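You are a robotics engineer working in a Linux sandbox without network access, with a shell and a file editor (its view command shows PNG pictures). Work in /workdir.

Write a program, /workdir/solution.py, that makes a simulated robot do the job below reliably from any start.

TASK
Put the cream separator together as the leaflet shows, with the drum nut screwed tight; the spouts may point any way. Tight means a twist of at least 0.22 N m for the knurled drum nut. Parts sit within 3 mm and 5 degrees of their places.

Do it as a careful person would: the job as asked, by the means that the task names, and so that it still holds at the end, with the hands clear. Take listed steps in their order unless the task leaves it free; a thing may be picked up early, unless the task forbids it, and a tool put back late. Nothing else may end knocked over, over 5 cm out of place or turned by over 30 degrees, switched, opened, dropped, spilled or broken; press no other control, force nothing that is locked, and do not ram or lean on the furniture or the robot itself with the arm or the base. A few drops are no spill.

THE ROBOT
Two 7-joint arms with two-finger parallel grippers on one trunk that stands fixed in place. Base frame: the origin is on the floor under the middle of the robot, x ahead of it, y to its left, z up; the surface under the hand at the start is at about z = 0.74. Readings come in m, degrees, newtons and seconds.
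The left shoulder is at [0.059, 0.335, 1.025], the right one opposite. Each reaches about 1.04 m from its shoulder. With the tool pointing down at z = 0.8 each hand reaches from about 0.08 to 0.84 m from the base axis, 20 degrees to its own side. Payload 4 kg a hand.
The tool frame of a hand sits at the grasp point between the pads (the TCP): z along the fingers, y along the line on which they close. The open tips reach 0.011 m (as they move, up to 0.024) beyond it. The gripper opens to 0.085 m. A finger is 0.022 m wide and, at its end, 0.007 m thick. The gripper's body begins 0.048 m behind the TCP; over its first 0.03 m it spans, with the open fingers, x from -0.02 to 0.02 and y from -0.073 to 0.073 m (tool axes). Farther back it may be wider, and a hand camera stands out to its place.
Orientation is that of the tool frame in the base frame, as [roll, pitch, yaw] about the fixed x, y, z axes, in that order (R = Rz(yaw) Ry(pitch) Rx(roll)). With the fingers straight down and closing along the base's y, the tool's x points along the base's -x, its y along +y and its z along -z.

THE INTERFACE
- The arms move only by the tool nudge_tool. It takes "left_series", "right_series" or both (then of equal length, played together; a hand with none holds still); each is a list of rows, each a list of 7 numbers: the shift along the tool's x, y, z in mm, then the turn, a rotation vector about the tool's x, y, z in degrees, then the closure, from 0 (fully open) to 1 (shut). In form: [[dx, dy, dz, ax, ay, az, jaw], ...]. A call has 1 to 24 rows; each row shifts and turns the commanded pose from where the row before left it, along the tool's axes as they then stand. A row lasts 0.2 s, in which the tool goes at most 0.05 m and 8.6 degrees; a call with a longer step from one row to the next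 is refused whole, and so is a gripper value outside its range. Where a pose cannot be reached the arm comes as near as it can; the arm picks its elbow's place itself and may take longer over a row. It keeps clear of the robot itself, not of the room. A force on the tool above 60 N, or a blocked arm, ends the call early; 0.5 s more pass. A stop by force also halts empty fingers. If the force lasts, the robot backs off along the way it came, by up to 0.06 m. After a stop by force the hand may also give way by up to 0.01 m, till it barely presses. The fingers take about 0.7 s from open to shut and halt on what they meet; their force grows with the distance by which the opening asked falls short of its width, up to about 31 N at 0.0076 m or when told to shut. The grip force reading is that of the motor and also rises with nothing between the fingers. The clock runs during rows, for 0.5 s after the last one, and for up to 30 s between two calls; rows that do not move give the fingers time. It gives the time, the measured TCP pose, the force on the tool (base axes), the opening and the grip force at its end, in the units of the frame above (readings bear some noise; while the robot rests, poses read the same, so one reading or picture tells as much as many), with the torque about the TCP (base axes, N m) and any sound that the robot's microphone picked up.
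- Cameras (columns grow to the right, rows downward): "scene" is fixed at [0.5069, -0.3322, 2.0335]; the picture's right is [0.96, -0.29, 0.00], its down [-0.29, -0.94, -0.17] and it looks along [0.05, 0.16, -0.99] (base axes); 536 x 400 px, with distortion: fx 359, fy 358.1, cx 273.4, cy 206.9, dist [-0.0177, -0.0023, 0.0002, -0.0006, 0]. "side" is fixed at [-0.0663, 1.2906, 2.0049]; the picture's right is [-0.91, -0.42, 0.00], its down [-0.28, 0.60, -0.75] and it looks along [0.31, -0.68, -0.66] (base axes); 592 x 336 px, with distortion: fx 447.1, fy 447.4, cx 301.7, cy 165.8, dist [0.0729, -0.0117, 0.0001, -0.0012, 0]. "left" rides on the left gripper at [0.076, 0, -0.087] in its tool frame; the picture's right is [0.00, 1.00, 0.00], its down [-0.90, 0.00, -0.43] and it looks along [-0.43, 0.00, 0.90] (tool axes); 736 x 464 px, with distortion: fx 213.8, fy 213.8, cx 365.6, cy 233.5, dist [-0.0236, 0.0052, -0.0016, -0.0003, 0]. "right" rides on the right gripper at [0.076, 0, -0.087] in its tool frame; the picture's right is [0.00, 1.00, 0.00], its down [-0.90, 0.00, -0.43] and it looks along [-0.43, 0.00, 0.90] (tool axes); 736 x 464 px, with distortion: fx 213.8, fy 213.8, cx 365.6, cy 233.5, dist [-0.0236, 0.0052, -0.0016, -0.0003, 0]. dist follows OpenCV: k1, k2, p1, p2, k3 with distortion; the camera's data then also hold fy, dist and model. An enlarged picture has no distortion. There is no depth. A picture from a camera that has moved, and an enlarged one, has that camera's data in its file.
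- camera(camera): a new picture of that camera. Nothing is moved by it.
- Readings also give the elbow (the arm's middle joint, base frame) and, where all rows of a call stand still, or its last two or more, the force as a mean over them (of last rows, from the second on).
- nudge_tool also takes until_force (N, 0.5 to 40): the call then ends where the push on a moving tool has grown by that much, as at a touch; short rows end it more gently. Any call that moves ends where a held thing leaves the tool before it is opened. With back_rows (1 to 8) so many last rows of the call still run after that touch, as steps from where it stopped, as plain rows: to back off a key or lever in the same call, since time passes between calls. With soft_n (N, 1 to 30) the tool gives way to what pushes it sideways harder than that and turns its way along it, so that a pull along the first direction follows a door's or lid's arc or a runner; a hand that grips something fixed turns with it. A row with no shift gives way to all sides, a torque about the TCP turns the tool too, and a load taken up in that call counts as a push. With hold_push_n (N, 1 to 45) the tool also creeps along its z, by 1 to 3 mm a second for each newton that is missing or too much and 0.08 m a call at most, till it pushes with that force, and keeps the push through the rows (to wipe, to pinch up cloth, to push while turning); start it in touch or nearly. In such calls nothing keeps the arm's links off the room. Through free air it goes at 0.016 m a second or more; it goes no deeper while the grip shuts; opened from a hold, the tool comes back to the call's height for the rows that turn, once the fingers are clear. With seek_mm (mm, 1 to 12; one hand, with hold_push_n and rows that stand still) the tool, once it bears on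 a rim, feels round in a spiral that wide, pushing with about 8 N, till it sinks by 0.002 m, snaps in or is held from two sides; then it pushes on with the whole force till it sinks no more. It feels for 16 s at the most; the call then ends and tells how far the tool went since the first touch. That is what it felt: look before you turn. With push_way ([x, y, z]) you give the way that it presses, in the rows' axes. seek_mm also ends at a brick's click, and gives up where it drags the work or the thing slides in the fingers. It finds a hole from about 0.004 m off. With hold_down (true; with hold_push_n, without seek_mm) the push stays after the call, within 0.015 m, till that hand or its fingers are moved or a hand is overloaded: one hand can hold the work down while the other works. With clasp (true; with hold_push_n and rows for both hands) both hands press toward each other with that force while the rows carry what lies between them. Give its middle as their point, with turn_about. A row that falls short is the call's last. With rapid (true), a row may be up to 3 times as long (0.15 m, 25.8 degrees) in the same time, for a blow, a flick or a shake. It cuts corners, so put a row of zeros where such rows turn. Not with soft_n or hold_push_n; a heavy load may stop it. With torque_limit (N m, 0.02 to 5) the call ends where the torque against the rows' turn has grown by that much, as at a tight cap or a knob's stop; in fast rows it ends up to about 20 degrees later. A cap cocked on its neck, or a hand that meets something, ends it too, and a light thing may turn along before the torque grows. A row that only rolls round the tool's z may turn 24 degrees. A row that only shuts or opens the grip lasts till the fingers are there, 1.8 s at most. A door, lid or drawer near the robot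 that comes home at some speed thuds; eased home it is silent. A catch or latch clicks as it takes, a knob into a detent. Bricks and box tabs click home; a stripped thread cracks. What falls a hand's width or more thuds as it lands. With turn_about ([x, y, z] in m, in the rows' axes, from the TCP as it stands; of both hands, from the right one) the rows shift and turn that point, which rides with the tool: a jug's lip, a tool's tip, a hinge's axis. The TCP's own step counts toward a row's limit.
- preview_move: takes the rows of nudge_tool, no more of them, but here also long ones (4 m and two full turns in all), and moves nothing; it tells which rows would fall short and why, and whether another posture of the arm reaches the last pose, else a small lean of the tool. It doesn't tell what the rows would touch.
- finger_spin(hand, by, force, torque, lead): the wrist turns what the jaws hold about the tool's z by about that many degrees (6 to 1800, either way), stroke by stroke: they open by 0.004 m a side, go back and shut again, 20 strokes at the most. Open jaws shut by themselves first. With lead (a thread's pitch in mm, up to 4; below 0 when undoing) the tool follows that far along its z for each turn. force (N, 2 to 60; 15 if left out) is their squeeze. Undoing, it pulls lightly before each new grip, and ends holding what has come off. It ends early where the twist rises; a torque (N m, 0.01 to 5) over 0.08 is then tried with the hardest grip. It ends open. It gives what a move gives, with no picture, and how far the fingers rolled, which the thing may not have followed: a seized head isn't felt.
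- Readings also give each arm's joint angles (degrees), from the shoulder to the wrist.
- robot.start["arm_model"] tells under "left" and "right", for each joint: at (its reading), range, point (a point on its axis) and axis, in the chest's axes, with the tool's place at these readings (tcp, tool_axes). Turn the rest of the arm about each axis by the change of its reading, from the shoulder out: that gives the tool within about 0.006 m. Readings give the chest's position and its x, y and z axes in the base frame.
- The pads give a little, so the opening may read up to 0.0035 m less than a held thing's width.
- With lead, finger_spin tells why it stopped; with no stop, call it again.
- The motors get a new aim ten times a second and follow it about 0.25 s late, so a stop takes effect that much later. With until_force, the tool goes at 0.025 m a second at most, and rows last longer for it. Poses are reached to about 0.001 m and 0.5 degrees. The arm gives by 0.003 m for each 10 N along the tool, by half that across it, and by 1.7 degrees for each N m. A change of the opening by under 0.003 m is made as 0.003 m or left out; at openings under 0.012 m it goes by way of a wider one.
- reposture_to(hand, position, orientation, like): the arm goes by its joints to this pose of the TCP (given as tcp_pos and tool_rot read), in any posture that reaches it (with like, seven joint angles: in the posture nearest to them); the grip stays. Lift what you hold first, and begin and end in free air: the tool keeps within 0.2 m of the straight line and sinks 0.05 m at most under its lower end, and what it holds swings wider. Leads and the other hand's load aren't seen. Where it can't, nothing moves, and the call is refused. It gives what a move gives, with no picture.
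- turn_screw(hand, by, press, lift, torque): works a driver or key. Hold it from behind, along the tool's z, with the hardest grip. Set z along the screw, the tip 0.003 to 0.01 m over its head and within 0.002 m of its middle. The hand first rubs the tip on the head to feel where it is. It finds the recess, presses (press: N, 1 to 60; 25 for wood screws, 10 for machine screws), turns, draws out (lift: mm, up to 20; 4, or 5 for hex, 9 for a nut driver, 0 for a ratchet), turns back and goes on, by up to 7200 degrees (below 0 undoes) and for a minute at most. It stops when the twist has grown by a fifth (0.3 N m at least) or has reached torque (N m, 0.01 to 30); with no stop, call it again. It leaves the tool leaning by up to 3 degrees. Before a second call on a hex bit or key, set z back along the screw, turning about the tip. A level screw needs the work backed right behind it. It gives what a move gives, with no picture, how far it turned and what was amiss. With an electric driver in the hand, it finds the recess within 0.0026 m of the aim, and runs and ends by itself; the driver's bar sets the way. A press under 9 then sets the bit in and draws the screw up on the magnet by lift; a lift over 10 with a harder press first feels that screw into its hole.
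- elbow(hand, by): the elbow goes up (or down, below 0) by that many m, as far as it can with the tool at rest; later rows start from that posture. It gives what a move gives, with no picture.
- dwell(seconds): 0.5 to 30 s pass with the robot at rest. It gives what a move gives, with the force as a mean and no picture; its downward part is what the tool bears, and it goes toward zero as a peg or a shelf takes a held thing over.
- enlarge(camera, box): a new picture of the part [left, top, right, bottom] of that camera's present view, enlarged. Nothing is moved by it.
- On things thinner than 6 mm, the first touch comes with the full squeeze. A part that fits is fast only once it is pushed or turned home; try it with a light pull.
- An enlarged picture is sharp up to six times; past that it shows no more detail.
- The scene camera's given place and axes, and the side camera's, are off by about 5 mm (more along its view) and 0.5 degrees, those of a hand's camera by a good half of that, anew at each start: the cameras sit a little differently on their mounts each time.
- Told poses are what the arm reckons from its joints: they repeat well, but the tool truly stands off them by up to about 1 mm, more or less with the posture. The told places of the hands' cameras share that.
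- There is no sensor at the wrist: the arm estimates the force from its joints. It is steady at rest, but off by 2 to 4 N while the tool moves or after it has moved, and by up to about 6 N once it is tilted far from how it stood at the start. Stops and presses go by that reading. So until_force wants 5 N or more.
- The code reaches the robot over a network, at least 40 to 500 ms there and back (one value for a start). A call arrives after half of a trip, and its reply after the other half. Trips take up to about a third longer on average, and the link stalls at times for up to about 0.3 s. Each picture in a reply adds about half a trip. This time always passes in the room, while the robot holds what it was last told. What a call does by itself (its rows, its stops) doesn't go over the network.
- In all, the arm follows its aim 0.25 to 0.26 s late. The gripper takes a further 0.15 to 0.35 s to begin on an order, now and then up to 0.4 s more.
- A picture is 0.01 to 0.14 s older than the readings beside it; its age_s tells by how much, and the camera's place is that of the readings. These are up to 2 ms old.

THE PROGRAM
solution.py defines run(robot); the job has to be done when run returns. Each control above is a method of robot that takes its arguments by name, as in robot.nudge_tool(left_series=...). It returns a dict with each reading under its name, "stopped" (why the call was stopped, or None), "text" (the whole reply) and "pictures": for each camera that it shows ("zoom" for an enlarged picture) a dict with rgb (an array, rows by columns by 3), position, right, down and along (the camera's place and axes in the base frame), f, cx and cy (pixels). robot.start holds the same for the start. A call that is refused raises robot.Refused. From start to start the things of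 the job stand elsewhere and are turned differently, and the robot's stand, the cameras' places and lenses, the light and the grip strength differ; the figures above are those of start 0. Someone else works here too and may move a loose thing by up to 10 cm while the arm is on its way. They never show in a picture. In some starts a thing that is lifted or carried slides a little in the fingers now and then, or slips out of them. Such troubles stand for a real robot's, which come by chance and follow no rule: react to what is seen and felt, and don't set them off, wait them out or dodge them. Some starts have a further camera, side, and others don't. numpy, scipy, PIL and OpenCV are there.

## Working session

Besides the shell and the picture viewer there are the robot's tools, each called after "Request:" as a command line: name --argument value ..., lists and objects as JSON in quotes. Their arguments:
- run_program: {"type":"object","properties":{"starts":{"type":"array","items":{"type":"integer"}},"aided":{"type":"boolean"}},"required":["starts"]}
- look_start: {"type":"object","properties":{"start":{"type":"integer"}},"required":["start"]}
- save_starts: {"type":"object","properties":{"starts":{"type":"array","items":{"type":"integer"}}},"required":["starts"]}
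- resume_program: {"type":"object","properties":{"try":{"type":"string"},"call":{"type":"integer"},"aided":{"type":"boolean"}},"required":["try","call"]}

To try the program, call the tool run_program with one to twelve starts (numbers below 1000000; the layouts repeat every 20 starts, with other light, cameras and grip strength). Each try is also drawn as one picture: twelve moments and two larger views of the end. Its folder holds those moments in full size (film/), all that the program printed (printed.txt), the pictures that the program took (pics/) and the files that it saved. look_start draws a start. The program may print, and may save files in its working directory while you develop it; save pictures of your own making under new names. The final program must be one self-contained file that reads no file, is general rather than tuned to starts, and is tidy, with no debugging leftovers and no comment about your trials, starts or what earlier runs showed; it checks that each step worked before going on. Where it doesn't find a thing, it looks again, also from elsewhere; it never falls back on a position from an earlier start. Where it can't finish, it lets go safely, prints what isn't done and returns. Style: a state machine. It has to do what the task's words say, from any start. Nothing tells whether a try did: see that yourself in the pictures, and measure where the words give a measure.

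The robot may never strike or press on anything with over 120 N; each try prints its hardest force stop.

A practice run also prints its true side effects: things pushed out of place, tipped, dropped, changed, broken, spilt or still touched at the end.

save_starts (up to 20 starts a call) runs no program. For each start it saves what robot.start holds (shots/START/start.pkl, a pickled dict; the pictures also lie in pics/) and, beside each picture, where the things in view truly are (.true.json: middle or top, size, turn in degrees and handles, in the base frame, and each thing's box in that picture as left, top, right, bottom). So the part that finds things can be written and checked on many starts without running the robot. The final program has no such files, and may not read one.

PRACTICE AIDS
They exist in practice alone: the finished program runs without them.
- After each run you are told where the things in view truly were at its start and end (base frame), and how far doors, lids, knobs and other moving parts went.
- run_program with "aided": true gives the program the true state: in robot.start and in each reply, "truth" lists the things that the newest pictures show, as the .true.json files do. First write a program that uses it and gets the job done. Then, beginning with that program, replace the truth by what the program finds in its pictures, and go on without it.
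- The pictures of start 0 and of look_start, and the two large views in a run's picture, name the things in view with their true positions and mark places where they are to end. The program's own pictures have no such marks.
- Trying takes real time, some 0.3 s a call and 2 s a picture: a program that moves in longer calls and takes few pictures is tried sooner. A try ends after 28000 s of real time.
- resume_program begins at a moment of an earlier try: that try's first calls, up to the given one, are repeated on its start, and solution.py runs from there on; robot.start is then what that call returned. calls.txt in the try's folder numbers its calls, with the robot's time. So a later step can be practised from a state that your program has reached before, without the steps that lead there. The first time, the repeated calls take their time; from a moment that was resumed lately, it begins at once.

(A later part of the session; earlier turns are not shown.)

```bash
cd /workdir && cat src/50_job.py
```

```text
# ---------------------------------------------------------------- the job

# Camera place, heading and lean of each view of the table.
SURVEY = {
    "left": [(0.5, 0.25, 1.21, 0, 0), (0.62, 0.2, 1.21, 0, 25), (0.5, 0.22, 1.08, -70, 5),
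             (0.46, 0.28, 1.08, 60, 5)],
    "right": [(0.5, -0.52, 1.21, 0, 0), (0.62, -0.52, 1.21, 0, 25), (0.62, -0.15, 1.21, 0, 25),
              (0.5, -0.15, 1.21, 0, 0), (0.52, -0.2, 1.12, 75, 5), (0.52, -0.3, 1.12, -60, 5)],
}
PITCH = 2 * MM
TIGHT, TWIST_NOISE = 0.25, 0.1  # N m
MIDDLE = np.array([0.5, -0.1, TABLE])
PATIENCE = 14


class State(Enum):
    SURVEY = auto()
    CHOOSE = auto()
    TAKE = auto()
    LIFT = auto()
    CARRY = auto()
    FIT = auto()
    SCREW = auto()
    CHECK = auto()
    RECOVER = auto()
    SEARCH = auto()
    SET_DOWN = auto()
    HAND_OVER = auto()
    LAY = auto()
    FINISH = auto()
    END = auto()


def camera_pose(x, y, z, heading, lean):
    axes = attitude(heading, lean)
    return np.array([x, y, z]) - axes @ CAMERA_PLACE, axes


def surroundings(things, margin=0.008):
    """Points round the visible edges of things, for a picture that takes them all in."""
    points = np.vstack([thing.to_base(thing.shape.probe) for thing in things])
    return np.vstack([points + offset for offset in margin * level(np.arange(0.0, 360.0, 90.0))])


class Job:
    """The state machine: each state is a method that returns the next state."""

    def __init__(self, robot):
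        self.robot, self.readings = robot, dict(robot.start)
        self.arms = [Arm(robot, self.readings, side) for side in HANDS]
        self.stack, self.loose, self.fixed = [], [], []
        self.walls = FIELD[1, 0], FIELD[0, 1]
        self.part = self.move = None
        self.tried, self.dismissed = [], []
        self.lost_at, self.stack_lost = MIDDLE, False
        self.highest, self.setbacks, self.trouble = 0, 0, "too many tries"

    def run(self, state=State.SURVEY):
        while state is not State.END:
            try:
                state = getattr(self, state.name.lower())()
            except (Trouble, self.robot.Refused) as trouble:
                self.setbacks, self.trouble, state = self.setbacks + 1, str(trouble), State.RECOVER
            if self.setbacks > PATIENCE and state is not State.END:
                state = State.FINISH

    # ---- what is known of the table

    def things(self, without=()):
        return [t for t in (*self.stack, *self.loose, *self.fixed) if t not in without]

    def terrain(self, without=(), hand=None):
        return Terrain(self.things(without), self.walls, hand)

    def other(self, arm):
        return self.arms[arm is self.arms[0]]

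    def near(self, thing, without=()):
        """The things that may hide a part of this one."""
        return [t for t in self.things([thing, *without]) if apart(t, thing) < 0.22 and len(t.shape.circles)]

    def seat(self, shape=None):
        """Where the foot of a part, or of the next, belongs: on the axis of the part that guides it."""
        shape, height = STEPS[ORDER.index(shape) if shape else len(self.stack)]
        guide = self.stack[-1]
        if shape in CONES:
            guide = self.stack[ORDER.index(DISTRIBUTOR)]
        elif shape in (HOOD, NUT):
            guide = self.stack[ORDER.index(DRUM_BASE)]
        elif shape is SKIM_SPOUT:
            guide = self.stack[0]
        elif shape is BOWL:
            guide = self.stack[ORDER.index(CHAMBER)]
        place = np.array([*guide.place[:2], TABLE + height * MM])
        if shape in (CREAM_SPOUT, CHAMBER, BOWL):
            # The play of these joints is used to keep their offsets from adding up.
            back = (self.stack[0].place - place) * [1, 1, 0]
            place += unit(back) * min(np.linalg.norm(back), 0.8 * MM)
        return place

    def stack_top(self):
        return max(thing.place[2] + thing.shape.height for thing in self.stack)

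    def shift_stack(self, shift):
        for thing in self.stack:
            thing.place[:2] += shift[:2]

    def correct_stack(self, seen):
        """Moves the separator toward where it is seen; the less of it shows, the less that is trusted."""
        self.shift_stack(np.clip(seen.count / 50 - 0.8, 0, 1) * (seen.thing.place - self.stack[0].place))

    def missing(self):
        """The shapes of which not all are known."""
        known = [thing.shape for thing in self.things()] + [arm.load.shape for arm in self.arms if arm.load]
        return [shape for shape in dict.fromkeys(ORDER) if known.count(shape) < ORDER.count(shape)]

    def rim(self):
        """The highest wide part of the separator."""
        return max(self.stack, key=lambda thing: (thing.shape.radius > 0.06, thing.place[2]))

    def forget(self, thing):
        self.lost_at = thing.middle
        self.loose = [other for other in self.loose if other is not thing]

    # ---- moving

    def rest_pose(self, arm):
        """Out of the other arm's way, with the upper arm leaning forward so that it does not flip."""
        return np.array([0.42, 0.52 * arm.outward, 1.11]), attitude(30 * arm.outward, 0)

    def follow_route(self, arm, place, axes, step=0.045):
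        """Takes the tool over a pose by a clear way; it ends as low as is clear of everything."""
        other = self.other(arm)
        terrain = self.terrain(hand=posed(other.body(other.load), other.place, other.axes))
        way = (arm, terrain, (arm.place, arm.axes), (place, axes), arm.load)
        waypoints = route(*way) or route(*way, margin=6)
        if waypoints is None:
            raise Trouble(f"the {arm.side} arm has no clear way")
        stopped = arm.move(*waypoints, step=step)
        if not stopped and abs(arm.swivel()) > 35:
            arm.call("elbow", hand=arm.side, by=0.2)
        if not stopped and not arm.is_at(*waypoints[-1], 0.004, 2):
            stopped = arm.move(waypoints[-1], step=step)
        if stopped or not arm.is_at(*waypoints[-1], 0.006, 3):
            raise Trouble(f"the {arm.side} arm did not get where it was sent: {stopped or 'it fell short'}")

    def parked(self, arm):
        return arm.is_at(*self.rest_pose(arm), 0.05, 30)

    def park(self, arm):
        if not self.parked(arm):
            self.follow_route(arm, *self.rest_pose(arm))
        if arm.flipped:
            arm.repose(*self.rest_pose(arm))

    def travel(self, arm, place, axes, step=0.045):
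        """Follows a route, after the other hand has made room."""
        self.park(self.other(arm))
        if arm.flipped:
            self.park(arm)
        self.follow_route(arm, place, axes, step)

    def feel_down(self, arm, place, axes, force=8.0, slow=0.012, way=UP):
        """Lines the tool up over a pose and lowers it there; tells whether a touch ended that."""
        height = (arm.place[2] - place[2]) / way[2]
        lined = (place + max(height - 0.002, 0) * way, axes)
        close = (place + np.clip(height - 0.002, 0, slow) * way, axes)
        poses = [*line((arm.place, arm.axes), lined, 0.003, 1.0), *line(lined, close, 0.02),
                 *line(close, (place, axes), 0.002)]
        return arm.play(arm.rows(poses), until_force=force) is not None

    def rise(self, arm, height, step=0.02):
        way = UP if arm.load or not self.move else self.move.grip.way(arm.axes)
        stopped = arm.move((arm.place + height * way, arm.axes), step=step)
        if stopped:
            raise Trouble(f"the {arm.side} hand was stopped as it rose: {stopped}")

    # ---- states

    def survey(self):
        """Looks the table over, finds all things, and learns how the hand cameras sit."""
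        left, right = self.arms
        right.repose(*self.rest_pose(right))
        left.repose(*camera_pose(*SURVEY["left"][0]))
        plans = []
        for arm in self.arms:
            for pose in SURVEY[arm.side]:
                self.travel(arm, *camera_pose(*pose))
                plans.append(Plan(arm.look()))
            arm.wood = wood_tint([plan for plan in plans if plan.view.arm is arm])
        shapes = [shape for shape in dict.fromkeys([*ORDER, STAND]) if shape is not TAP]
        groups = sort_out([seen for plan in plans for shape in shapes for seen in sight_round_things(
            plan, shape, [PEG_SHELF if shape in CONES else 0.0])])
        for arm in self.arms:
            calibrate(arm, groups)
        groups += sort_out([seen for plan in plans for seen in sight_taps(plan.view)])
        for group in groups:
            self.enter(group)
        self.fixed += drying_board([thing for thing in self.loose if thing.shape in CONES])
        leaflet = next(filter(None, (sight_leaflet(plan.view) for plan in plans[1:])), None)
        if leaflet:
            self.fixed.append(leaflet)
        cloud = np.vstack([thing.to_base(thing.shape.probe) for thing in self.things()])
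        self.walls = (cloud[:, 0].max() + 0.02, cloud[:, 1].min() - 0.05)
        return State.SEARCH if self.missing() else State.CHOOSE

    def enter(self, group):
        """Notes the thing of a group of sightings."""
        seen, shape = group[0], group[0].thing.shape
        thing = seen.thing
        if shape is not TAP:
            start = Thing(shape, [*thing.place[:2], seen.height])
            thing = Sighting(seen.view, [start], [], spread(4, 4)).thing
        if shape in (SKIM_SPOUT, CREAM_SPOUT):
            thing = max((with_nozzle_found(s.view, s.thing) for s in group), key=lambda pair: pair[1])[0]
            thing.place = np.array([*thing.place[:2], seen.height])
        {MOTOR: self.stack, STAND: self.fixed}.get(shape, self.loose).append(thing)

    def choose(self):
        """Picks the next part, and the hand and the grip for it."""
        if len(self.stack) == len(STEPS):
            return State.FINISH
        if not self.stack:
            return State.SEARCH
        shape = ORDER[len(self.stack)]
        if shape is BOWL and TAP not in self.missing():
            # A tap that the seated bowl would put out of reach is moved beforehand.
            self.part = next(thing for thing in self.loose if thing.shape is TAP)
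            self.move = self.best_move(self.part)
            if self.move and self.move.spot:
                return State.TAKE
        parts = [thing for thing in self.loose if thing.shape is shape]
        if not parts:
            return State.SEARCH
        for part in sorted(parts, key=lambda part: (bool(self.peg_at(part)), apart(part, self.stack[0]))):
            self.part, self.move = part, self.best_move(part) or self.best_rescue(part)
            if self.move:
                return State.TAKE
        if shape is TAP and self.uncover(self.part):
            return State.TAKE
        self.forget(self.part)
        self.dismissed.append(self.part)
        raise Trouble(f"no hand can bring the {shape.name} to its place")

    def uncover(self, tap):
        """Plans to take the bowl off again, if that lets a hand get at the tap; tells whether it does."""
        bowl = self.stack.pop()
        self.move = self.best_move(tap) and self.best_rescue(bowl)
        (self.loose if self.move else self.stack).append(bowl)
        self.part = bowl if self.move else tap
        return bool(self.move)

    def peg_at(self, thing):
        return next((peg for peg in self.fixed if peg.shape is PEG and apart(peg, thing) < 0.012), None)

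    def terrain_round(self, part):
        """The terrain for taking a part, in which only its nozzle is in the way."""
        nozzle = [Thing(NOZZLES[part.shape], part.place, part.axes)] if part.shape in NOZZLES else []
        return Terrain([*self.things([part]), *nozzle], self.walls)

    def preferred(self, moves, part):
        """Moves in the order of their costs, to which a change of hands and a grip that has failed add."""
        moves = cheapest(moves)
        for move in moves:
            axes = holding(part, move.load)[1]
            failures = sum(arm is move.arm and np.linalg.norm(turn_vector(axes.T @ failed)) < 12
                           for arm, failed in self.tried)
            move.cost += 0.4 * self.parked(move.arm) + 1.5 * failures
        return cheapest(moves)

    def best_move(self, part):
        """The least awkward move of a part to its seat for which the arm also finds its way."""
        now = self.terrain_round(part)
        if part.shape is TAP:
            others = [thing for thing in self.things([part]) if thing.shape is not BOWL]
            then, goal = Terrain([*others, Thing(BOWL, self.seat(BOWL))], self.walls), self.seat(TAP)
            moves = list(tap_moves(self.arms, part, goal, (now, then)))
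        else:
            then, goal = self.terrain([part]), self.seat()
            moves = [move for arm in self.arms
                     for move in seating_moves(arm, part, goal, (now, then), self.stack_top(), self.loose)]
        for move in self.preferred(moves, part)[:8]:
            load, (place, axes) = move.load, holding(part, move.load)
            end = holding(move.spot, load) if move.spot else (goal - move.put @ load.place, move.put)
            if route(move.arm, now if move.spot else then, (place + 0.012 * UP, axes), end, load):
                return move
        return None

    def stands(self, part):
        """Where a part can be left upright and then be taken in the usual way."""
        shape, terrain, spots = part.shape, self.terrain([part]), []
        taps = [thing for thing in self.loose if shape is BOWL and thing.shape is TAP]
        for place in sorted(free_places(shape, terrain), key=lambda place: np.linalg.norm(place - MIDDLE)):
            spot = Thing(shape, place)
            if (len(spots) < 8 and all(apart(spot, other) > 0.07 for _, other in spots)
                    and all(apart(spot, tap) > 0.25 for tap in taps)):
                moves = cheapest(move for arm in self.arms for move in seating_moves(
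                    arm, spot, self.seat(shape), (terrain, terrain), self.stack_top()))
                if moves or shape is DISC:
                    spots.append((moves[0].cost if moves else 2 * HANDOVER, spot))
        if shape is DISC:
            # A disc can be gripped by its rim only on a peg.
            taken = [self.peg_at(thing) for thing in self.loose if thing is not part]
            spots += [(0.0, Thing(DISC, peg.place + PEG_SHELF * UP))
                      for peg in self.fixed if peg.shape is PEG and peg not in taken]
        return Stands(spots, terrain)

    def best_ending(self, arm, grip, load, start, stands):
        """The best move that leaves a load standing, or passes it to the other hand for that."""
        moves, taker = [stands.move(arm, grip, load)], self.other(arm)
        if moves[0].cost > HANDOVER:
            moves += handovers(arm, taker, grip, load, stands)
        for move in cheapest(moves)[:8]:
            end = holding(move.spot, load)
            if move.onward:
                place, axes = holding(move.spot, move.onward.load)
                terrain = self.terrain([self.part], posed(arm.body(load), *end))
< truncated lines 318-539 >
...stack.shown > 50 and stack.support < 0.5:
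            self.lost_at, self.stack_lost = self.rim().middle, True
            raise Trouble("the separator is not where it was")
        self.correct_stack(stack)

    def measure(self, arm, doubt):
        """Measures the load in the fingers and the separator under it, in one picture."""
        view = arm.look(np.vstack([surroundings([arm.held], 0.005), self.rim_points()]))
        self.check_load(arm, view, doubt)
        if arm.load.shape is not BOWL:
            self.see_stack(arm, view, doubt)

    def gap(self, arm):
        """How far the load is over its seat."""
        return arm.held.place[2] - self.seat()[2]

    def fit(self):
        """Lines the part up, lowers it onto its seat by touch, and lets it go."""
        arm, grip, shape = self.move.arm, self.move.grip, self.part.shape
        self.measure(arm, 1.5)
        place, axes = self.seated_pose(arm, arm.axes)
        entry = place + (grip.entry + 0.004) * UP
        entry[2] = min(entry[2], arm.place[2] - 0.003)
        if self.feel_down(arm, entry, axes, slow=0.0):
            raise Trouble(f"the {shape.name} met something over its seat")
        self.measure(arm, 0.7)
        place, axes = self.seated_pose(arm, arm.axes)
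        rise = self.least_rise(arm, place, axes)
        self.lower(arm, place + (rise if grip.drop else -0.005) * UP, axes, rise)
        if shape is NUT:
            return State.SCREW
        if self.gap(arm) > rise + grip.doubt:
            self.work_in(arm, rise)
        self.part = Thing(shape, self.seat(), arm.held.axes)
        arm.let_go(grip.loose)
        return State.CHECK

    def lower(self, arm, place, axes, rise):
        """Lowers the load; friction on its way down the spindle is pushed through."""
        for force in (8.0, 11.0, 14.0):
            self.feel_down(arm, place, axes, force, 0.0 if self.move.grip.drop else 0.016)
            if not rise + 0.014 < self.gap(arm) < self.move.grip.entry - 0.006:
                return

    def work_in(self, arm, rise):
        """Turns a part that rests too high to and fro under a light push, till it sinks."""
        grip = self.move.grip
        self.measure(arm, 0.7)
        if self.gap(arm) < rise + grip.doubt:
            return
        if self.gap(arm) > rise + 0.011:
            raise Trouble(f"the {self.part.shape.name} does not go onto its seat")
        start, steps = arm.place[2], max(grip.sweep // 7, 1)
        push = min(self.gap(arm) - rise, 0.005)
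        arm.move((arm.place - 0.005 * UP, arm.axes), step=0.002)
        for angle in [7.5] * steps + [-7.5] * 2 * steps + [7.5] * steps:
            if start - arm.place[2] > 0.75 * push:
                break
            rotation, centre = turn(angle * UP), self.seat()
            end = centre + rotation @ (arm.place - centre), rotation @ arm.axes
            arm.play(arm.rows(line((arm.place, arm.axes), end, angle=2.6)))
        arm.move((arm.place + 0.004 * UP, arm.axes), step=0.002)
        self.feel_down(arm, arm.place - (self.gap(arm) + 0.008) * UP, arm.axes, 10.0, 0.02)
        self.measure(arm, 0.7)
        if self.gap(arm) > rise + grip.doubt + 0.5 * MM:
            raise Trouble(f"the {self.part.shape.name} sticks {self.gap(arm) / MM:.0f} mm over its seat")

    def screw(self):
        """Runs the nut down stroke by stroke, and tightens it."""
        arm, grip = self.move.arm, self.move.grip
        load, nut, self.lost_at = arm.load, arm.held, self.seat()
        upright, nut.axes = self.seated_pose(arm, arm.axes)[1], np.eye(3)
        arm.load, seat = None, self.seat()[2]

        def poses(angles, heights):
            axes = turn(angles[:, None] * UP) @ upright
            feet = self.seat() + np.maximum(heights - seat, 0)[..., None] * UP
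            return feet - axes @ load.place, axes

        def turn_to(end, pitch=0.0, push=0.0, **options):
            start = wrap(tool_heading(arm.axes) - tool_heading(upright))
            angles = np.linspace(start, end, int(abs(end - start) / 7.8) + 2)[1:]
            heights = nut.place[2] - push + pitch * (angles - start) / 360
            stopped = arm.play(arm.rows(zip(*poses(angles, heights))), **options)
            nut.place[2] += pitch * (wrap(tool_heading(arm.axes) - tool_heading(upright)) - start) / 360
            nut.place[2] = max(nut.place[2], seat)
            return stopped

        angles = np.arange(-90.0, 91.0, 5.0)
        barred = angles[np.isinf(burden(arm, self.terrain(), *poses(angles, np.array(seat)),
                                        (grip.loose,) * 2, 0.02, 0.002)[0])]
        last = min(barred[barred < 0].max(initial=-95) + 10, -30)
        first = last + max((barred[barred > 0].min(initial=95) - 10 - last) // 30 * 30, 60)
        stopped, idle = turn_to(last, PITCH, MM, torque_limit=0.3), [0.0]
        for _ in range(int(3600 / (first - last))):
            arm.grip(grip.loose)
            seen = Sighting(arm.look(surroundings([nut], 0.012)), [nut], self.stack, spread(1, 1, 1.5))
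            if seen.support < 0.5 or apart(seen.thing, self.stack[ORDER.index(DRUM_BASE)]) > 0.003:
                raise Trouble("the drum nut is not on the spindle")
            stalled = seen.thing.place[2] - nut.place[2] > 0.25 * MM or nut.place[2] <= seat
            nut.place = seen.thing.place
            turn_to(first)
            idle.append(arm.read("torque")[2])
            arm.grip(grip.closed)
            if not grip.fits(arm.width):
                raise Trouble(f"the grip on the drum nut reads {arm.width:.4f} m")
            if (stopped or stalled) and nut.place[2] < seat + 1.2 * MM and self.tighten(arm, np.mean(idle)):
                self.part = Thing(NUT, self.seat())
                arm.grip(grip.loose)
                return State.CHECK
            stopped = turn_to(last, PITCH, MM * (nut.place[2] > seat + 0.01), torque_limit=0.3)
        self.loose.append(nut)
        raise Trouble("the drum nut does not come tight")

    def tighten(self, arm, idle):
        """Turns the nut on in small steps; tells whether it has taken a twist that makes it tight."""
        centre, twists, widths = self.seat(), [], []
        turns = turn(np.arange(-2.0, -44.0, -2.0)[:, None] * UP)
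        for row in arm.rows(zip(centre + turns @ (arm.place - centre), turns @ arm.axes)):
            arm.play([row])
            twists.insert(0, arm.read("torque")[2] - idle)
            widths.append(arm.width)
            counts = np.arange(1, len(twists) + 1)
            if (np.cumsum(twists) / counts - 2.5 * TWIST_NOISE / np.sqrt(counts) > TIGHT)[1:].any():
                return True
        # Pads that were prised apart by the knurl have given all the twist that they can.
        prised = (widths - np.minimum.accumulate(widths)).max() > MM
        return prised and np.convolve(twists, np.ones(3) / 3, "valid").max() > TIGHT + TWIST_NOISE / 2

    def check(self):
        """Lifts the hand clear and looks whether the part sits as it should."""
        arm, part = self.move.arm, self.part
        self.rise(arm, 0.035)
        view = arm.look(surroundings([part], 0.04))
        below = Sighting(view, self.stack, [part], spread(1.5, 1.5, 0.5))
        if below.support > 0.5:
            self.correct_stack(below)
        part.place = self.seat()
        seen = Sighting(view, [part], self.stack, spread(1.5, 1.5, 3, 2, 2), part.middle)
        error = seen.thing.middle - part.middle
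        if seen.support < 0.5 or error[2] < -2.5 * MM:
            self.lost_at = part.middle
            raise Trouble(f"the {part.shape.name} is not seen on its seat")
        if np.linalg.norm(error) > 2.8 * MM or seen.thing.tilt > 4:
            self.loose.append(seen.thing)
            raise Trouble(f"the {part.shape.name} does not sit as it should")
        part.place[:2] = seen.thing.to_base(part.shape.height * UP)[:2]
        part.axes = swing(part.axes[:, 2], UP) @ part.axes
        self.stack.append(part)
        if len(self.stack) > self.highest:
            self.highest, self.setbacks = len(self.stack), 0
        self.tried, self.dismissed = [], []
        return State.CHOOSE

    def look_at(self, target, side, distance, points=None):
        """A view of a place, by the free hand that gets it best from about that side."""
        options, terrain = [], self.terrain()
        for arm, lean in product([arm for arm in self.arms if not arm.load], (0, 15, 30, 45)):
            axes = attitude(HEADINGS, lean)
            places = target - np.clip(1.2 - target[2], 0.18, distance) * axes[..., 2] - axes @ CAMERA_PLACE
            cost = burden(arm, terrain, places, axes, (arm.opening,) * 2, 0.02, 0.12)[0] / 4
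            cost += lean / 30 + abs(wrap(HEADINGS - side)) / 90 + self.parked(arm) / 2
            options.append((cost.min(), arm, (places[cost.argmin()], axes[cost.argmin()])))
        for cost, arm, pose in sorted(options, key=lambda option: option[0]):
            if np.isfinite(cost) and route(arm, terrain, (arm.place, arm.axes), pose, None):
                self.travel(arm, *pose)
                return arm.look(points)
        return None

    def review(self, view):
        """Brings what is known up to date with a wide view."""
        eye = view.camera()[0]
        for thing in list(self.loose):
            seen = Sighting(view, [thing], self.near(thing), spread(3, 3, 1))
            if seen.shown > 0.55 * len(thing.shape.edges(thing.to_own(eye))[0]) and seen.support < 0.45:
                self.forget(thing)
        if self.stack_lost and eye[2] > self.stack_top() + 0.06:
            rim = self.rim()
            for place in Plan(view, rim.place[2]).round_things(rim.shape, 0.0, 3):
                moved = [Thing(t.shape, t.place + place - rim.place, t.axes) for t in self.stack]
                seen = Sighting(view, [moved.pop(self.stack.index(rim))], moved, spread(3, 3, 1))
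                if self.stack_lost and seen.support > 0.68 and seen.count > 60:
                    self.shift_stack(seen.thing.place - rim.place)
                    self.stack_lost = False
        for shape in self.missing():
            if shape is TAP:
                for group in sort_out(sight_taps(view, self.stack))[:1]:
                    self.enter(group)
            else:
                for group in sort_out(sight_anyhow(view, shape, self.things(), self.terrain()), 1)[:2]:
                    if shape in self.missing() and group[0].support > 0.57:
                        self.examine(view, group[0].thing)

    def examine(self, first, guess):
        """Looks closely, from another side, at what a first view seemed to show, and notes it."""
        side = tool_heading(first.told_axes.T @ CAMERA_AXES)
        view = self.look_at(guess.middle, side - np.copysign(70, wrap(side)), 0.19 + guess.shape.radius,
                            surroundings([guess], 0.045))
        best = (0.0, None)
        for seen in sight_anyhow(view, guess.shape, self.things(), self.terrain())[:8] if view else ():
            thing = seen.thing
            again = Sighting(first, [thing], self.near(thing), spread(1.5, 1.5, 1.5))
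            if seen.support + again.support > 1.25 and again.weakest > 0.4 and all(
                    np.linalg.norm(thing.place - other.place) > 0.01 for other in self.dismissed):
                best = max(best, (merit(seen) + merit(again), thing), key=lambda pair: pair[0])
        if best[1]:
            thing = right_way_round(view, best[1])
            if thing.shape in NOZZLES:
                thing = max((with_nozzle_found(v, thing) for v in (first, view)), key=lambda pair: pair[1])[0]
            (self.stack if thing.shape is MOTOR else self.loose).append(thing)

    def search(self):
        """Looks for what is missing: round the place where it was lost, then all over the table."""
        far = 0.31 + max((shape.radius for shape in self.missing()), default=MOTOR.radius)
        lookouts = [(np.array([x, y, TABLE]), far)
                    for x in (0.3, 0.52, 0.74) for y in np.arange(-0.58, 0.4, 0.22)]
        lookouts += [(motor.to_base(MOTOR.height * UP), far - 0.12) for motor in self.stack[:1] * 3]
        lookouts.sort(key=lambda lookout: np.linalg.norm((lookout[0] - self.lost_at)[:2]))
        for number, (target, distance) in enumerate([(self.lost_at, far)] * 2 + lookouts):
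            view = self.look_at(target, (0, 70, -70)[(number + self.setbacks // 2) % 3], distance)
            if view:
                self.review(view)
            if not (self.missing() or self.stack_lost):
                break
        else:
            self.setbacks, self.dismissed = self.setbacks + 2, []
        if self.stack_lost or not self.stack:
            raise Trouble("the separator is not to be found")
        if any(arm.load for arm in self.arms):
            return State.LIFT
        if ORDER[len(self.stack)] not in [thing.shape for thing in self.loose]:
            raise Trouble(f"the {ORDER[len(self.stack)].name} is not to be found")
        return State.CHOOSE

    def recover(self):
        """Gets the hand clear after a trouble, and decides where the job is taken up again."""
        if self.move:
            arm, shape = self.move.arm, self.part.shape
            if arm.load and not self.see_load(arm, arm.look(surroundings([arm.held], 0.02)), 1.5):
                held, arm.load = arm.held, None
                self.lost_at = np.array([*held.place[:2], TABLE])
                if apart(held, self.stack[0]) < 0.03 and shape is ORDER[len(self.stack)]:
                    # It may well have fallen onto its seat.
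                    self.part = Thing(shape, self.seat(), held.axes if shape in NOZZLES else None)
                    arm.grip(self.move.grip.loose)
                    return State.CHECK
            if not arm.load:
                arm.grip(max(arm.opening, self.move.grip.loose))
            elif self.setbacks % 4 == 3 and shape is not TAP:
                # This grip keeps failing, so the part is set down and taken anew.
                self.move.put = None
            with suppress(Trouble):
                self.rise(arm, 0.03, step=0.01)
        if self.stack_lost or self.missing() and not any(arm.load for arm in self.arms):
            return State.SEARCH
        return State.LIFT if any(arm.load for arm in self.arms) else State.CHOOSE

    def finish(self):
        """Lets go of what is still held, takes the hands away, and tells what is not done."""
        for arm in self.arms:
            with suppress(Trouble, self.robot.Refused):
                if arm.load:
                    self.put_away(arm)
        for arm in self.arms:
            with suppress(Trouble, self.robot.Refused):
                self.park(arm)
        if len(self.stack) < len(STEPS):
            names = dict.fromkeys(shape.name for shape in ORDER[len(self.stack):])
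            print(f"Not put together: {', '.join(names)}. Last trouble: {self.trouble}.")
        return State.END


def run(robot):
    Job(robot).run()
```

```bash
cd /workdir && sed -n 316,542p src/50_job.py
```

```text
                place, axes = holding(move.spot, move.onward.load)
                terrain = self.terrain([self.part], posed(arm.body(load), *end))
                ready = place - RETREAT * axes[:, 2], axes
                if not route(taker, terrain, self.rest_pose(taker), ready, None):
                    continue
            if route(arm, stands.terrain, start, end, load):
                return move
        return None

    def best_rescue(self, part):
        """The best way to pick up a part that has to be stood upright before it can be seated."""
        if part.shape is TAP:
            return None
        terrain, stands = self.terrain_round(part), self.stands(part)
        moves = [move for arm in self.arms for move in pick_ups(arm, part, terrain)]
        moves = self.preferred(moves, part)[:30]
        for move in moves:
            move.cost += min(stands.move(move.arm, move.grip, move.load).cost, HANDOVER)
        for move in cheapest(moves)[:10]:
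            place, axes = holding(part, move.load)
            if self.best_ending(move.arm, move.grip, move.load, (place + 0.012 * UP, axes), stands):
                return move
        return None

    def see_part(self, arm, doubt):
        """Measures the part where it rests, to within `doubt` mm."""
        part, view = self.part, arm.look(surroundings([self.part]))
        seen = sight_resting(view, part, self.near(part), doubt)
        seen.thing.place[2] = part.place[2]
        if part.shape is not TAP and seen.support < (0.85 if part.tilt > 0.1 else 0.6):
            askew = Sighting(view, [part], self.near(part), doubt * spread(0.8, 0.8, 0.8, 2, 2),
                             part.middle, part.axes)
            seen = askew if askew.support > seen.support + 0.15 * (part.tilt <= 0.1) else seen
        if seen.support < 0.55 or seen.count * seen.support < 14:
            self.forget(part)
            if part.tilt > 4:
                self.dismissed.append(part)
            raise Trouble(f"the {part.shape.name} is not where it was")
        thing, axis = right_way_round(view, seen.thing), part.axes[:, 2]
        part.place, part.axes = thing.place, thing.axes
        if part.shape is not TAP and part.axes[:, 2] @ axis < np.cos(np.radians(9)):
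            raise Trouble(f"the {part.shape.name} lies otherwise than it seemed to")

    def take(self):
        """Goes to the part, measures it on the way down, and grips it."""
        arm, part, load, grip = self.move.arm, self.part, self.move.load, self.move.grip
        arm.opening = grip.opening
        place, axes = holding(part, load)
        self.travel(arm, place + 0.03 * UP, axes)
        self.see_part(arm, 4)
        self.tried.append((arm, axes))
        for height in (0.0,) if self.move.put is not None else (0.015, 0.0):
            place, axes = holding(part, load)
            way = grip.way(axes)
            if self.feel_down(arm, place + height * way, axes, slow=0.015 if grip.SLANT else 0.0, way=way):
                raise Trouble(f"the fingers met something on their way to the {part.shape.name}")
            self.see_part(arm, 2)
        place, axes = holding(part, load)
        if abs((place - arm.place) @ axes[:, 1]) > 0.7 * MM or not arm.is_at(place, axes, 1.5 * MM, 2):
            arm.move((place, axes))
        load = part.seen_from(arm.place, arm.axes)
        arm.grip(grip.closed)
        if not grip.fits(arm.width):
            raise Trouble(f"the grip on the {part.shape.name} reads {arm.width:.4f} m")
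        arm.load = grip.settled(load)
        self.loose.remove(part)
        return State.LIFT

    def lift(self):
        """Lifts the part off what it rests on, and sends it on its way."""
        move, arm, shape = self.move, self.move.arm, self.part.shape
        threaded = apart(arm.held, self.stack[0]) < 0.01
        if shape is NUT and threaded and arm.held.tilt < 4 and self.gap(arm) < 0.009:
            return State.SCREW
        self.rise(arm, max(0.012, threaded * (GRIPS[shape].entry + 0.012 - self.gap(arm))), step=0.004)
        if not move.grip.fits(arm.width):
            raise Trouble(f"the {shape.name} did not come up with the hand")
        if arm.held.lowest < TABLE + 0.05:
            self.draw_out(arm)
        if move.put is not None:
            return State.CARRY
        return State.LAY if shape is TAP else State.SET_DOWN

    def draw_out(self, arm):
        """Takes a load the shortest way from under a nozzle or the bowl, if it is there."""
        shifts = (np.arange(0, 0.08, 0.01)[:, None, None] * level(HEADINGS[::6])).reshape(-1, 3)
        terrain = self.terrain()
        over = terrain.lack(arm.held.to_base(arm.load.shape.probe) + shifts[:, None], 6, 0) > 0.045
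        free = ~over & (terrain.lack(posed(arm.body(arm.load), arm.place + shifts, arm.axes), 2, 0) < 0)
        if over[0] and free.any():
            arm.move((arm.place + shifts[free.argmax()], arm.axes), step=0.005, until_force=8.0)

    def seated_pose(self, arm, axes):
        """The tool's pose, turned about as `axes`, at which the load stands upright on its seat."""
        axes = swing(axes @ arm.load.axes[:, 2], UP) @ axes
        return self.seat() - axes @ arm.load.place, axes

    def carry(self):
        """Brings the part over the separator."""
        arm = self.move.arm
        place, axes = self.seated_pose(arm, self.move.put)
        if self.part.shape in (CHAMBER, BOWL):
            # Over their seats these parts hide the separator, so that is measured from beside them.
            aside = np.array([*self.seat()[:2], place[2]])
            if arm.ease(aside + 0.03 * UP, axes) > 0:
                self.travel(arm, aside, axes, step=0.03)
                self.measure(arm, 1.5)
                self.see_stack(arm, arm.look(self.rim_points()), 0.8)
                place, axes = self.seated_pose(arm, self.move.put)
        self.travel(arm, place, axes, step=0.03)
        return State.FIT

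    def set_down(self):
        """Measures how a part hangs in the fingers, and decides how it is stood upright."""
        arm = self.move.arm
        self.rise(arm, 0.02, step=0.01)
        self.check_load(arm, arm.look(surroundings([arm.held], 0.01)), 1.5)
        move = self.best_ending(arm, self.move.grip, arm.load, (arm.place, arm.axes), self.stands(self.part))
        if not move:
            self.put_away(arm)
            raise Trouble(f"the {self.part.shape.name} cannot be stood upright from this grip")
        self.move = move
        return State.HAND_OVER if move.onward else State.LAY

    def hand_over(self):
        """Holds the part out, and lets the other hand take it."""
        giver, onward = self.move.arm, self.move.onward
        taker, name = onward.arm, self.part.shape.name
        self.travel(giver, *holding(self.move.spot, giver.load), step=0.03)
        part, taker.opening = giver.held, onward.grip.opening
        fingers = Thing(Shape("fingers", boxes=np.vstack(hand_boxes(giver.width)[:2]) / MM),
                        giver.place, giver.axes)
        place, axes = holding(part, onward.load)
        self.follow_route(taker, place - RETREAT * axes[:, 2], axes)
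        try:
            for back, doubt in ((0.03, 4), (0.0, 2), (0.0, 1)):
                seen = Sighting(taker.look(surroundings([part], 0.012)), [part], [fingers],
                                doubt * spread(1, 1, 1, 1, 1), part.middle, part.axes)
                if seen.support < 0.5 or not self.move.grip.fits(giver.width):
                    raise Trouble(f"the {name} is not seen in the {giver.side} hand")
                part = seen.thing
                place, axes = holding(part, onward.load)
                if taker.move((place - back * axes[:, 2], axes), step=0.01, until_force=8.0):
                    raise Trouble(f"the {taker.side} hand met something on its way to the {name}")
            taker.grip(onward.grip.closed)
            if not onward.grip.fits(taker.width):
                raise Trouble(f"the {taker.side} hand's grip on the {name} reads {taker.width:.4f} m")
            giver.load, taker.load = None, part.seen_from(taker.place, taker.axes)
            giver.opening, self.move = self.move.grip.opening, onward
        finally:
            free = giver if taker.load else taker
            free.grip(giver.opening if taker.load else onward.grip.opening)
            free.move((free.place - RETREAT * free.axes[:, 2], free.axes), step=0.01)
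        return State.SET_DOWN

    def lay(self):
        """Lays the part down on its spot."""
        arm, grip, spot = self.move.arm, self.move.grip, self.move.spot
        peg, (place, axes) = self.peg_at(spot), holding(spot, arm.load)
        self.travel(arm, place + 0.07 * bool(peg) * UP, axes, step=0.03)
        view = arm.look(surroundings([arm.held, spot]))
        self.check_load(arm, view, 1)
        if peg:
            seen = sight_resting(view, peg, [arm.held], 1.5)
            if seen.support > 0.55:
                spot.place[:2] = seen.thing.place[:2]
        place, axes = holding(spot, arm.load)
        self.feel_down(arm, place + (self.least_rise(arm, place, axes) - 1.5 * MM) * UP, axes)
        arm.let_go(grip.opening)
        self.loose.append(spot)
        self.setbacks, self.tried = self.setbacks + 1, []
        self.rise(arm, 0.035)
        return State.CHOOSE

    def put_away(self, arm):
        """Lowers a load as it hangs onto the nearest bare part of the table, and lets it go."""
        held, terrain = arm.held, self.terrain()
        shifts = [(place - held.middle) * [1, 1, 0] - (held.lowest - TABLE) * UP
                  for place in free_places(held.shape, terrain)]
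        shifts = [shift for shift in shifts if arm.ease(arm.place + shift, arm.axes) > 0]
        place = arm.place + min(shifts, key=np.linalg.norm, default=(TABLE - held.lowest) * UP)
        with suppress(Trouble):
            self.travel(arm, place, arm.axes, step=0.03)
        self.feel_down(arm, np.array([*arm.place[:2], place[2] - MM]), arm.axes)
        self.lost_at = arm.held.middle
        arm.let_go(self.move.grip.opening)
        self.rise(arm, 0.035)

    def least_rise(self, arm, place, axes):
        """How far over a pose the load has to be let go, for the hand to stay clear."""
        grip = self.move.grip
        _, rises = burden(arm, self.terrain(), place[None], axes[None], (grip.width + 4 * MM, grip.loose), 0)
        return min(rises[0], grip.drop)

    def see_load(self, arm, view, doubt):
        """Measures the load in the fingers; tells whether it is there."""
        pads = arm.place + (tip_reach(arm.width) - 0.008) * arm.axes[:, 2]
        tries = []
        for wider in (1, 2, 4):
            slack = wider * doubt * spread(2, 1 / wider, 2, 2, 3, 2)
            tries.append(Sighting(view, [arm.held], self.stack, slack, pads, arm.axes))
            if tries[-1].support > 0.75:
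                break
        seen = max(tries, key=merit)
        if seen.support < 0.55 or not self.move.grip.fits(arm.width):
            return False
        arm.load = seen.thing.seen_from(arm.place, arm.axes)
        return True

    def check_load(self, arm, view, doubt):
        if not self.see_load(arm, view, doubt):
            raise Trouble(f"the {arm.load.shape.name} is not seen in the fingers")

    def rim_points(self):
        """Points round the top of the separator, for a picture that takes it in."""
        rim = self.rim()
        if rim.shape is BOWL:
            return rim.to_base(ring(0.03, 0.02, 12)[0])
        return rim.to_base(ring(rim.shape.circles[0, 0] + 0.005, rim.shape.height, 24)[0])

    def see_stack(self, arm, view, doubt):
        """Measures the separator, if enough of it shows beside the load."""
        stack = Sighting(view, self.stack, [arm.held], doubt * spread(2.5, 2.5, 0.5))
        if stack.shown > 50 and stack.support < 0.5:
            self.lost_at, self.stack_lost = self.rim().middle, True
            raise Trouble("the separator is not where it was")
        self.correct_stack(stack)
```

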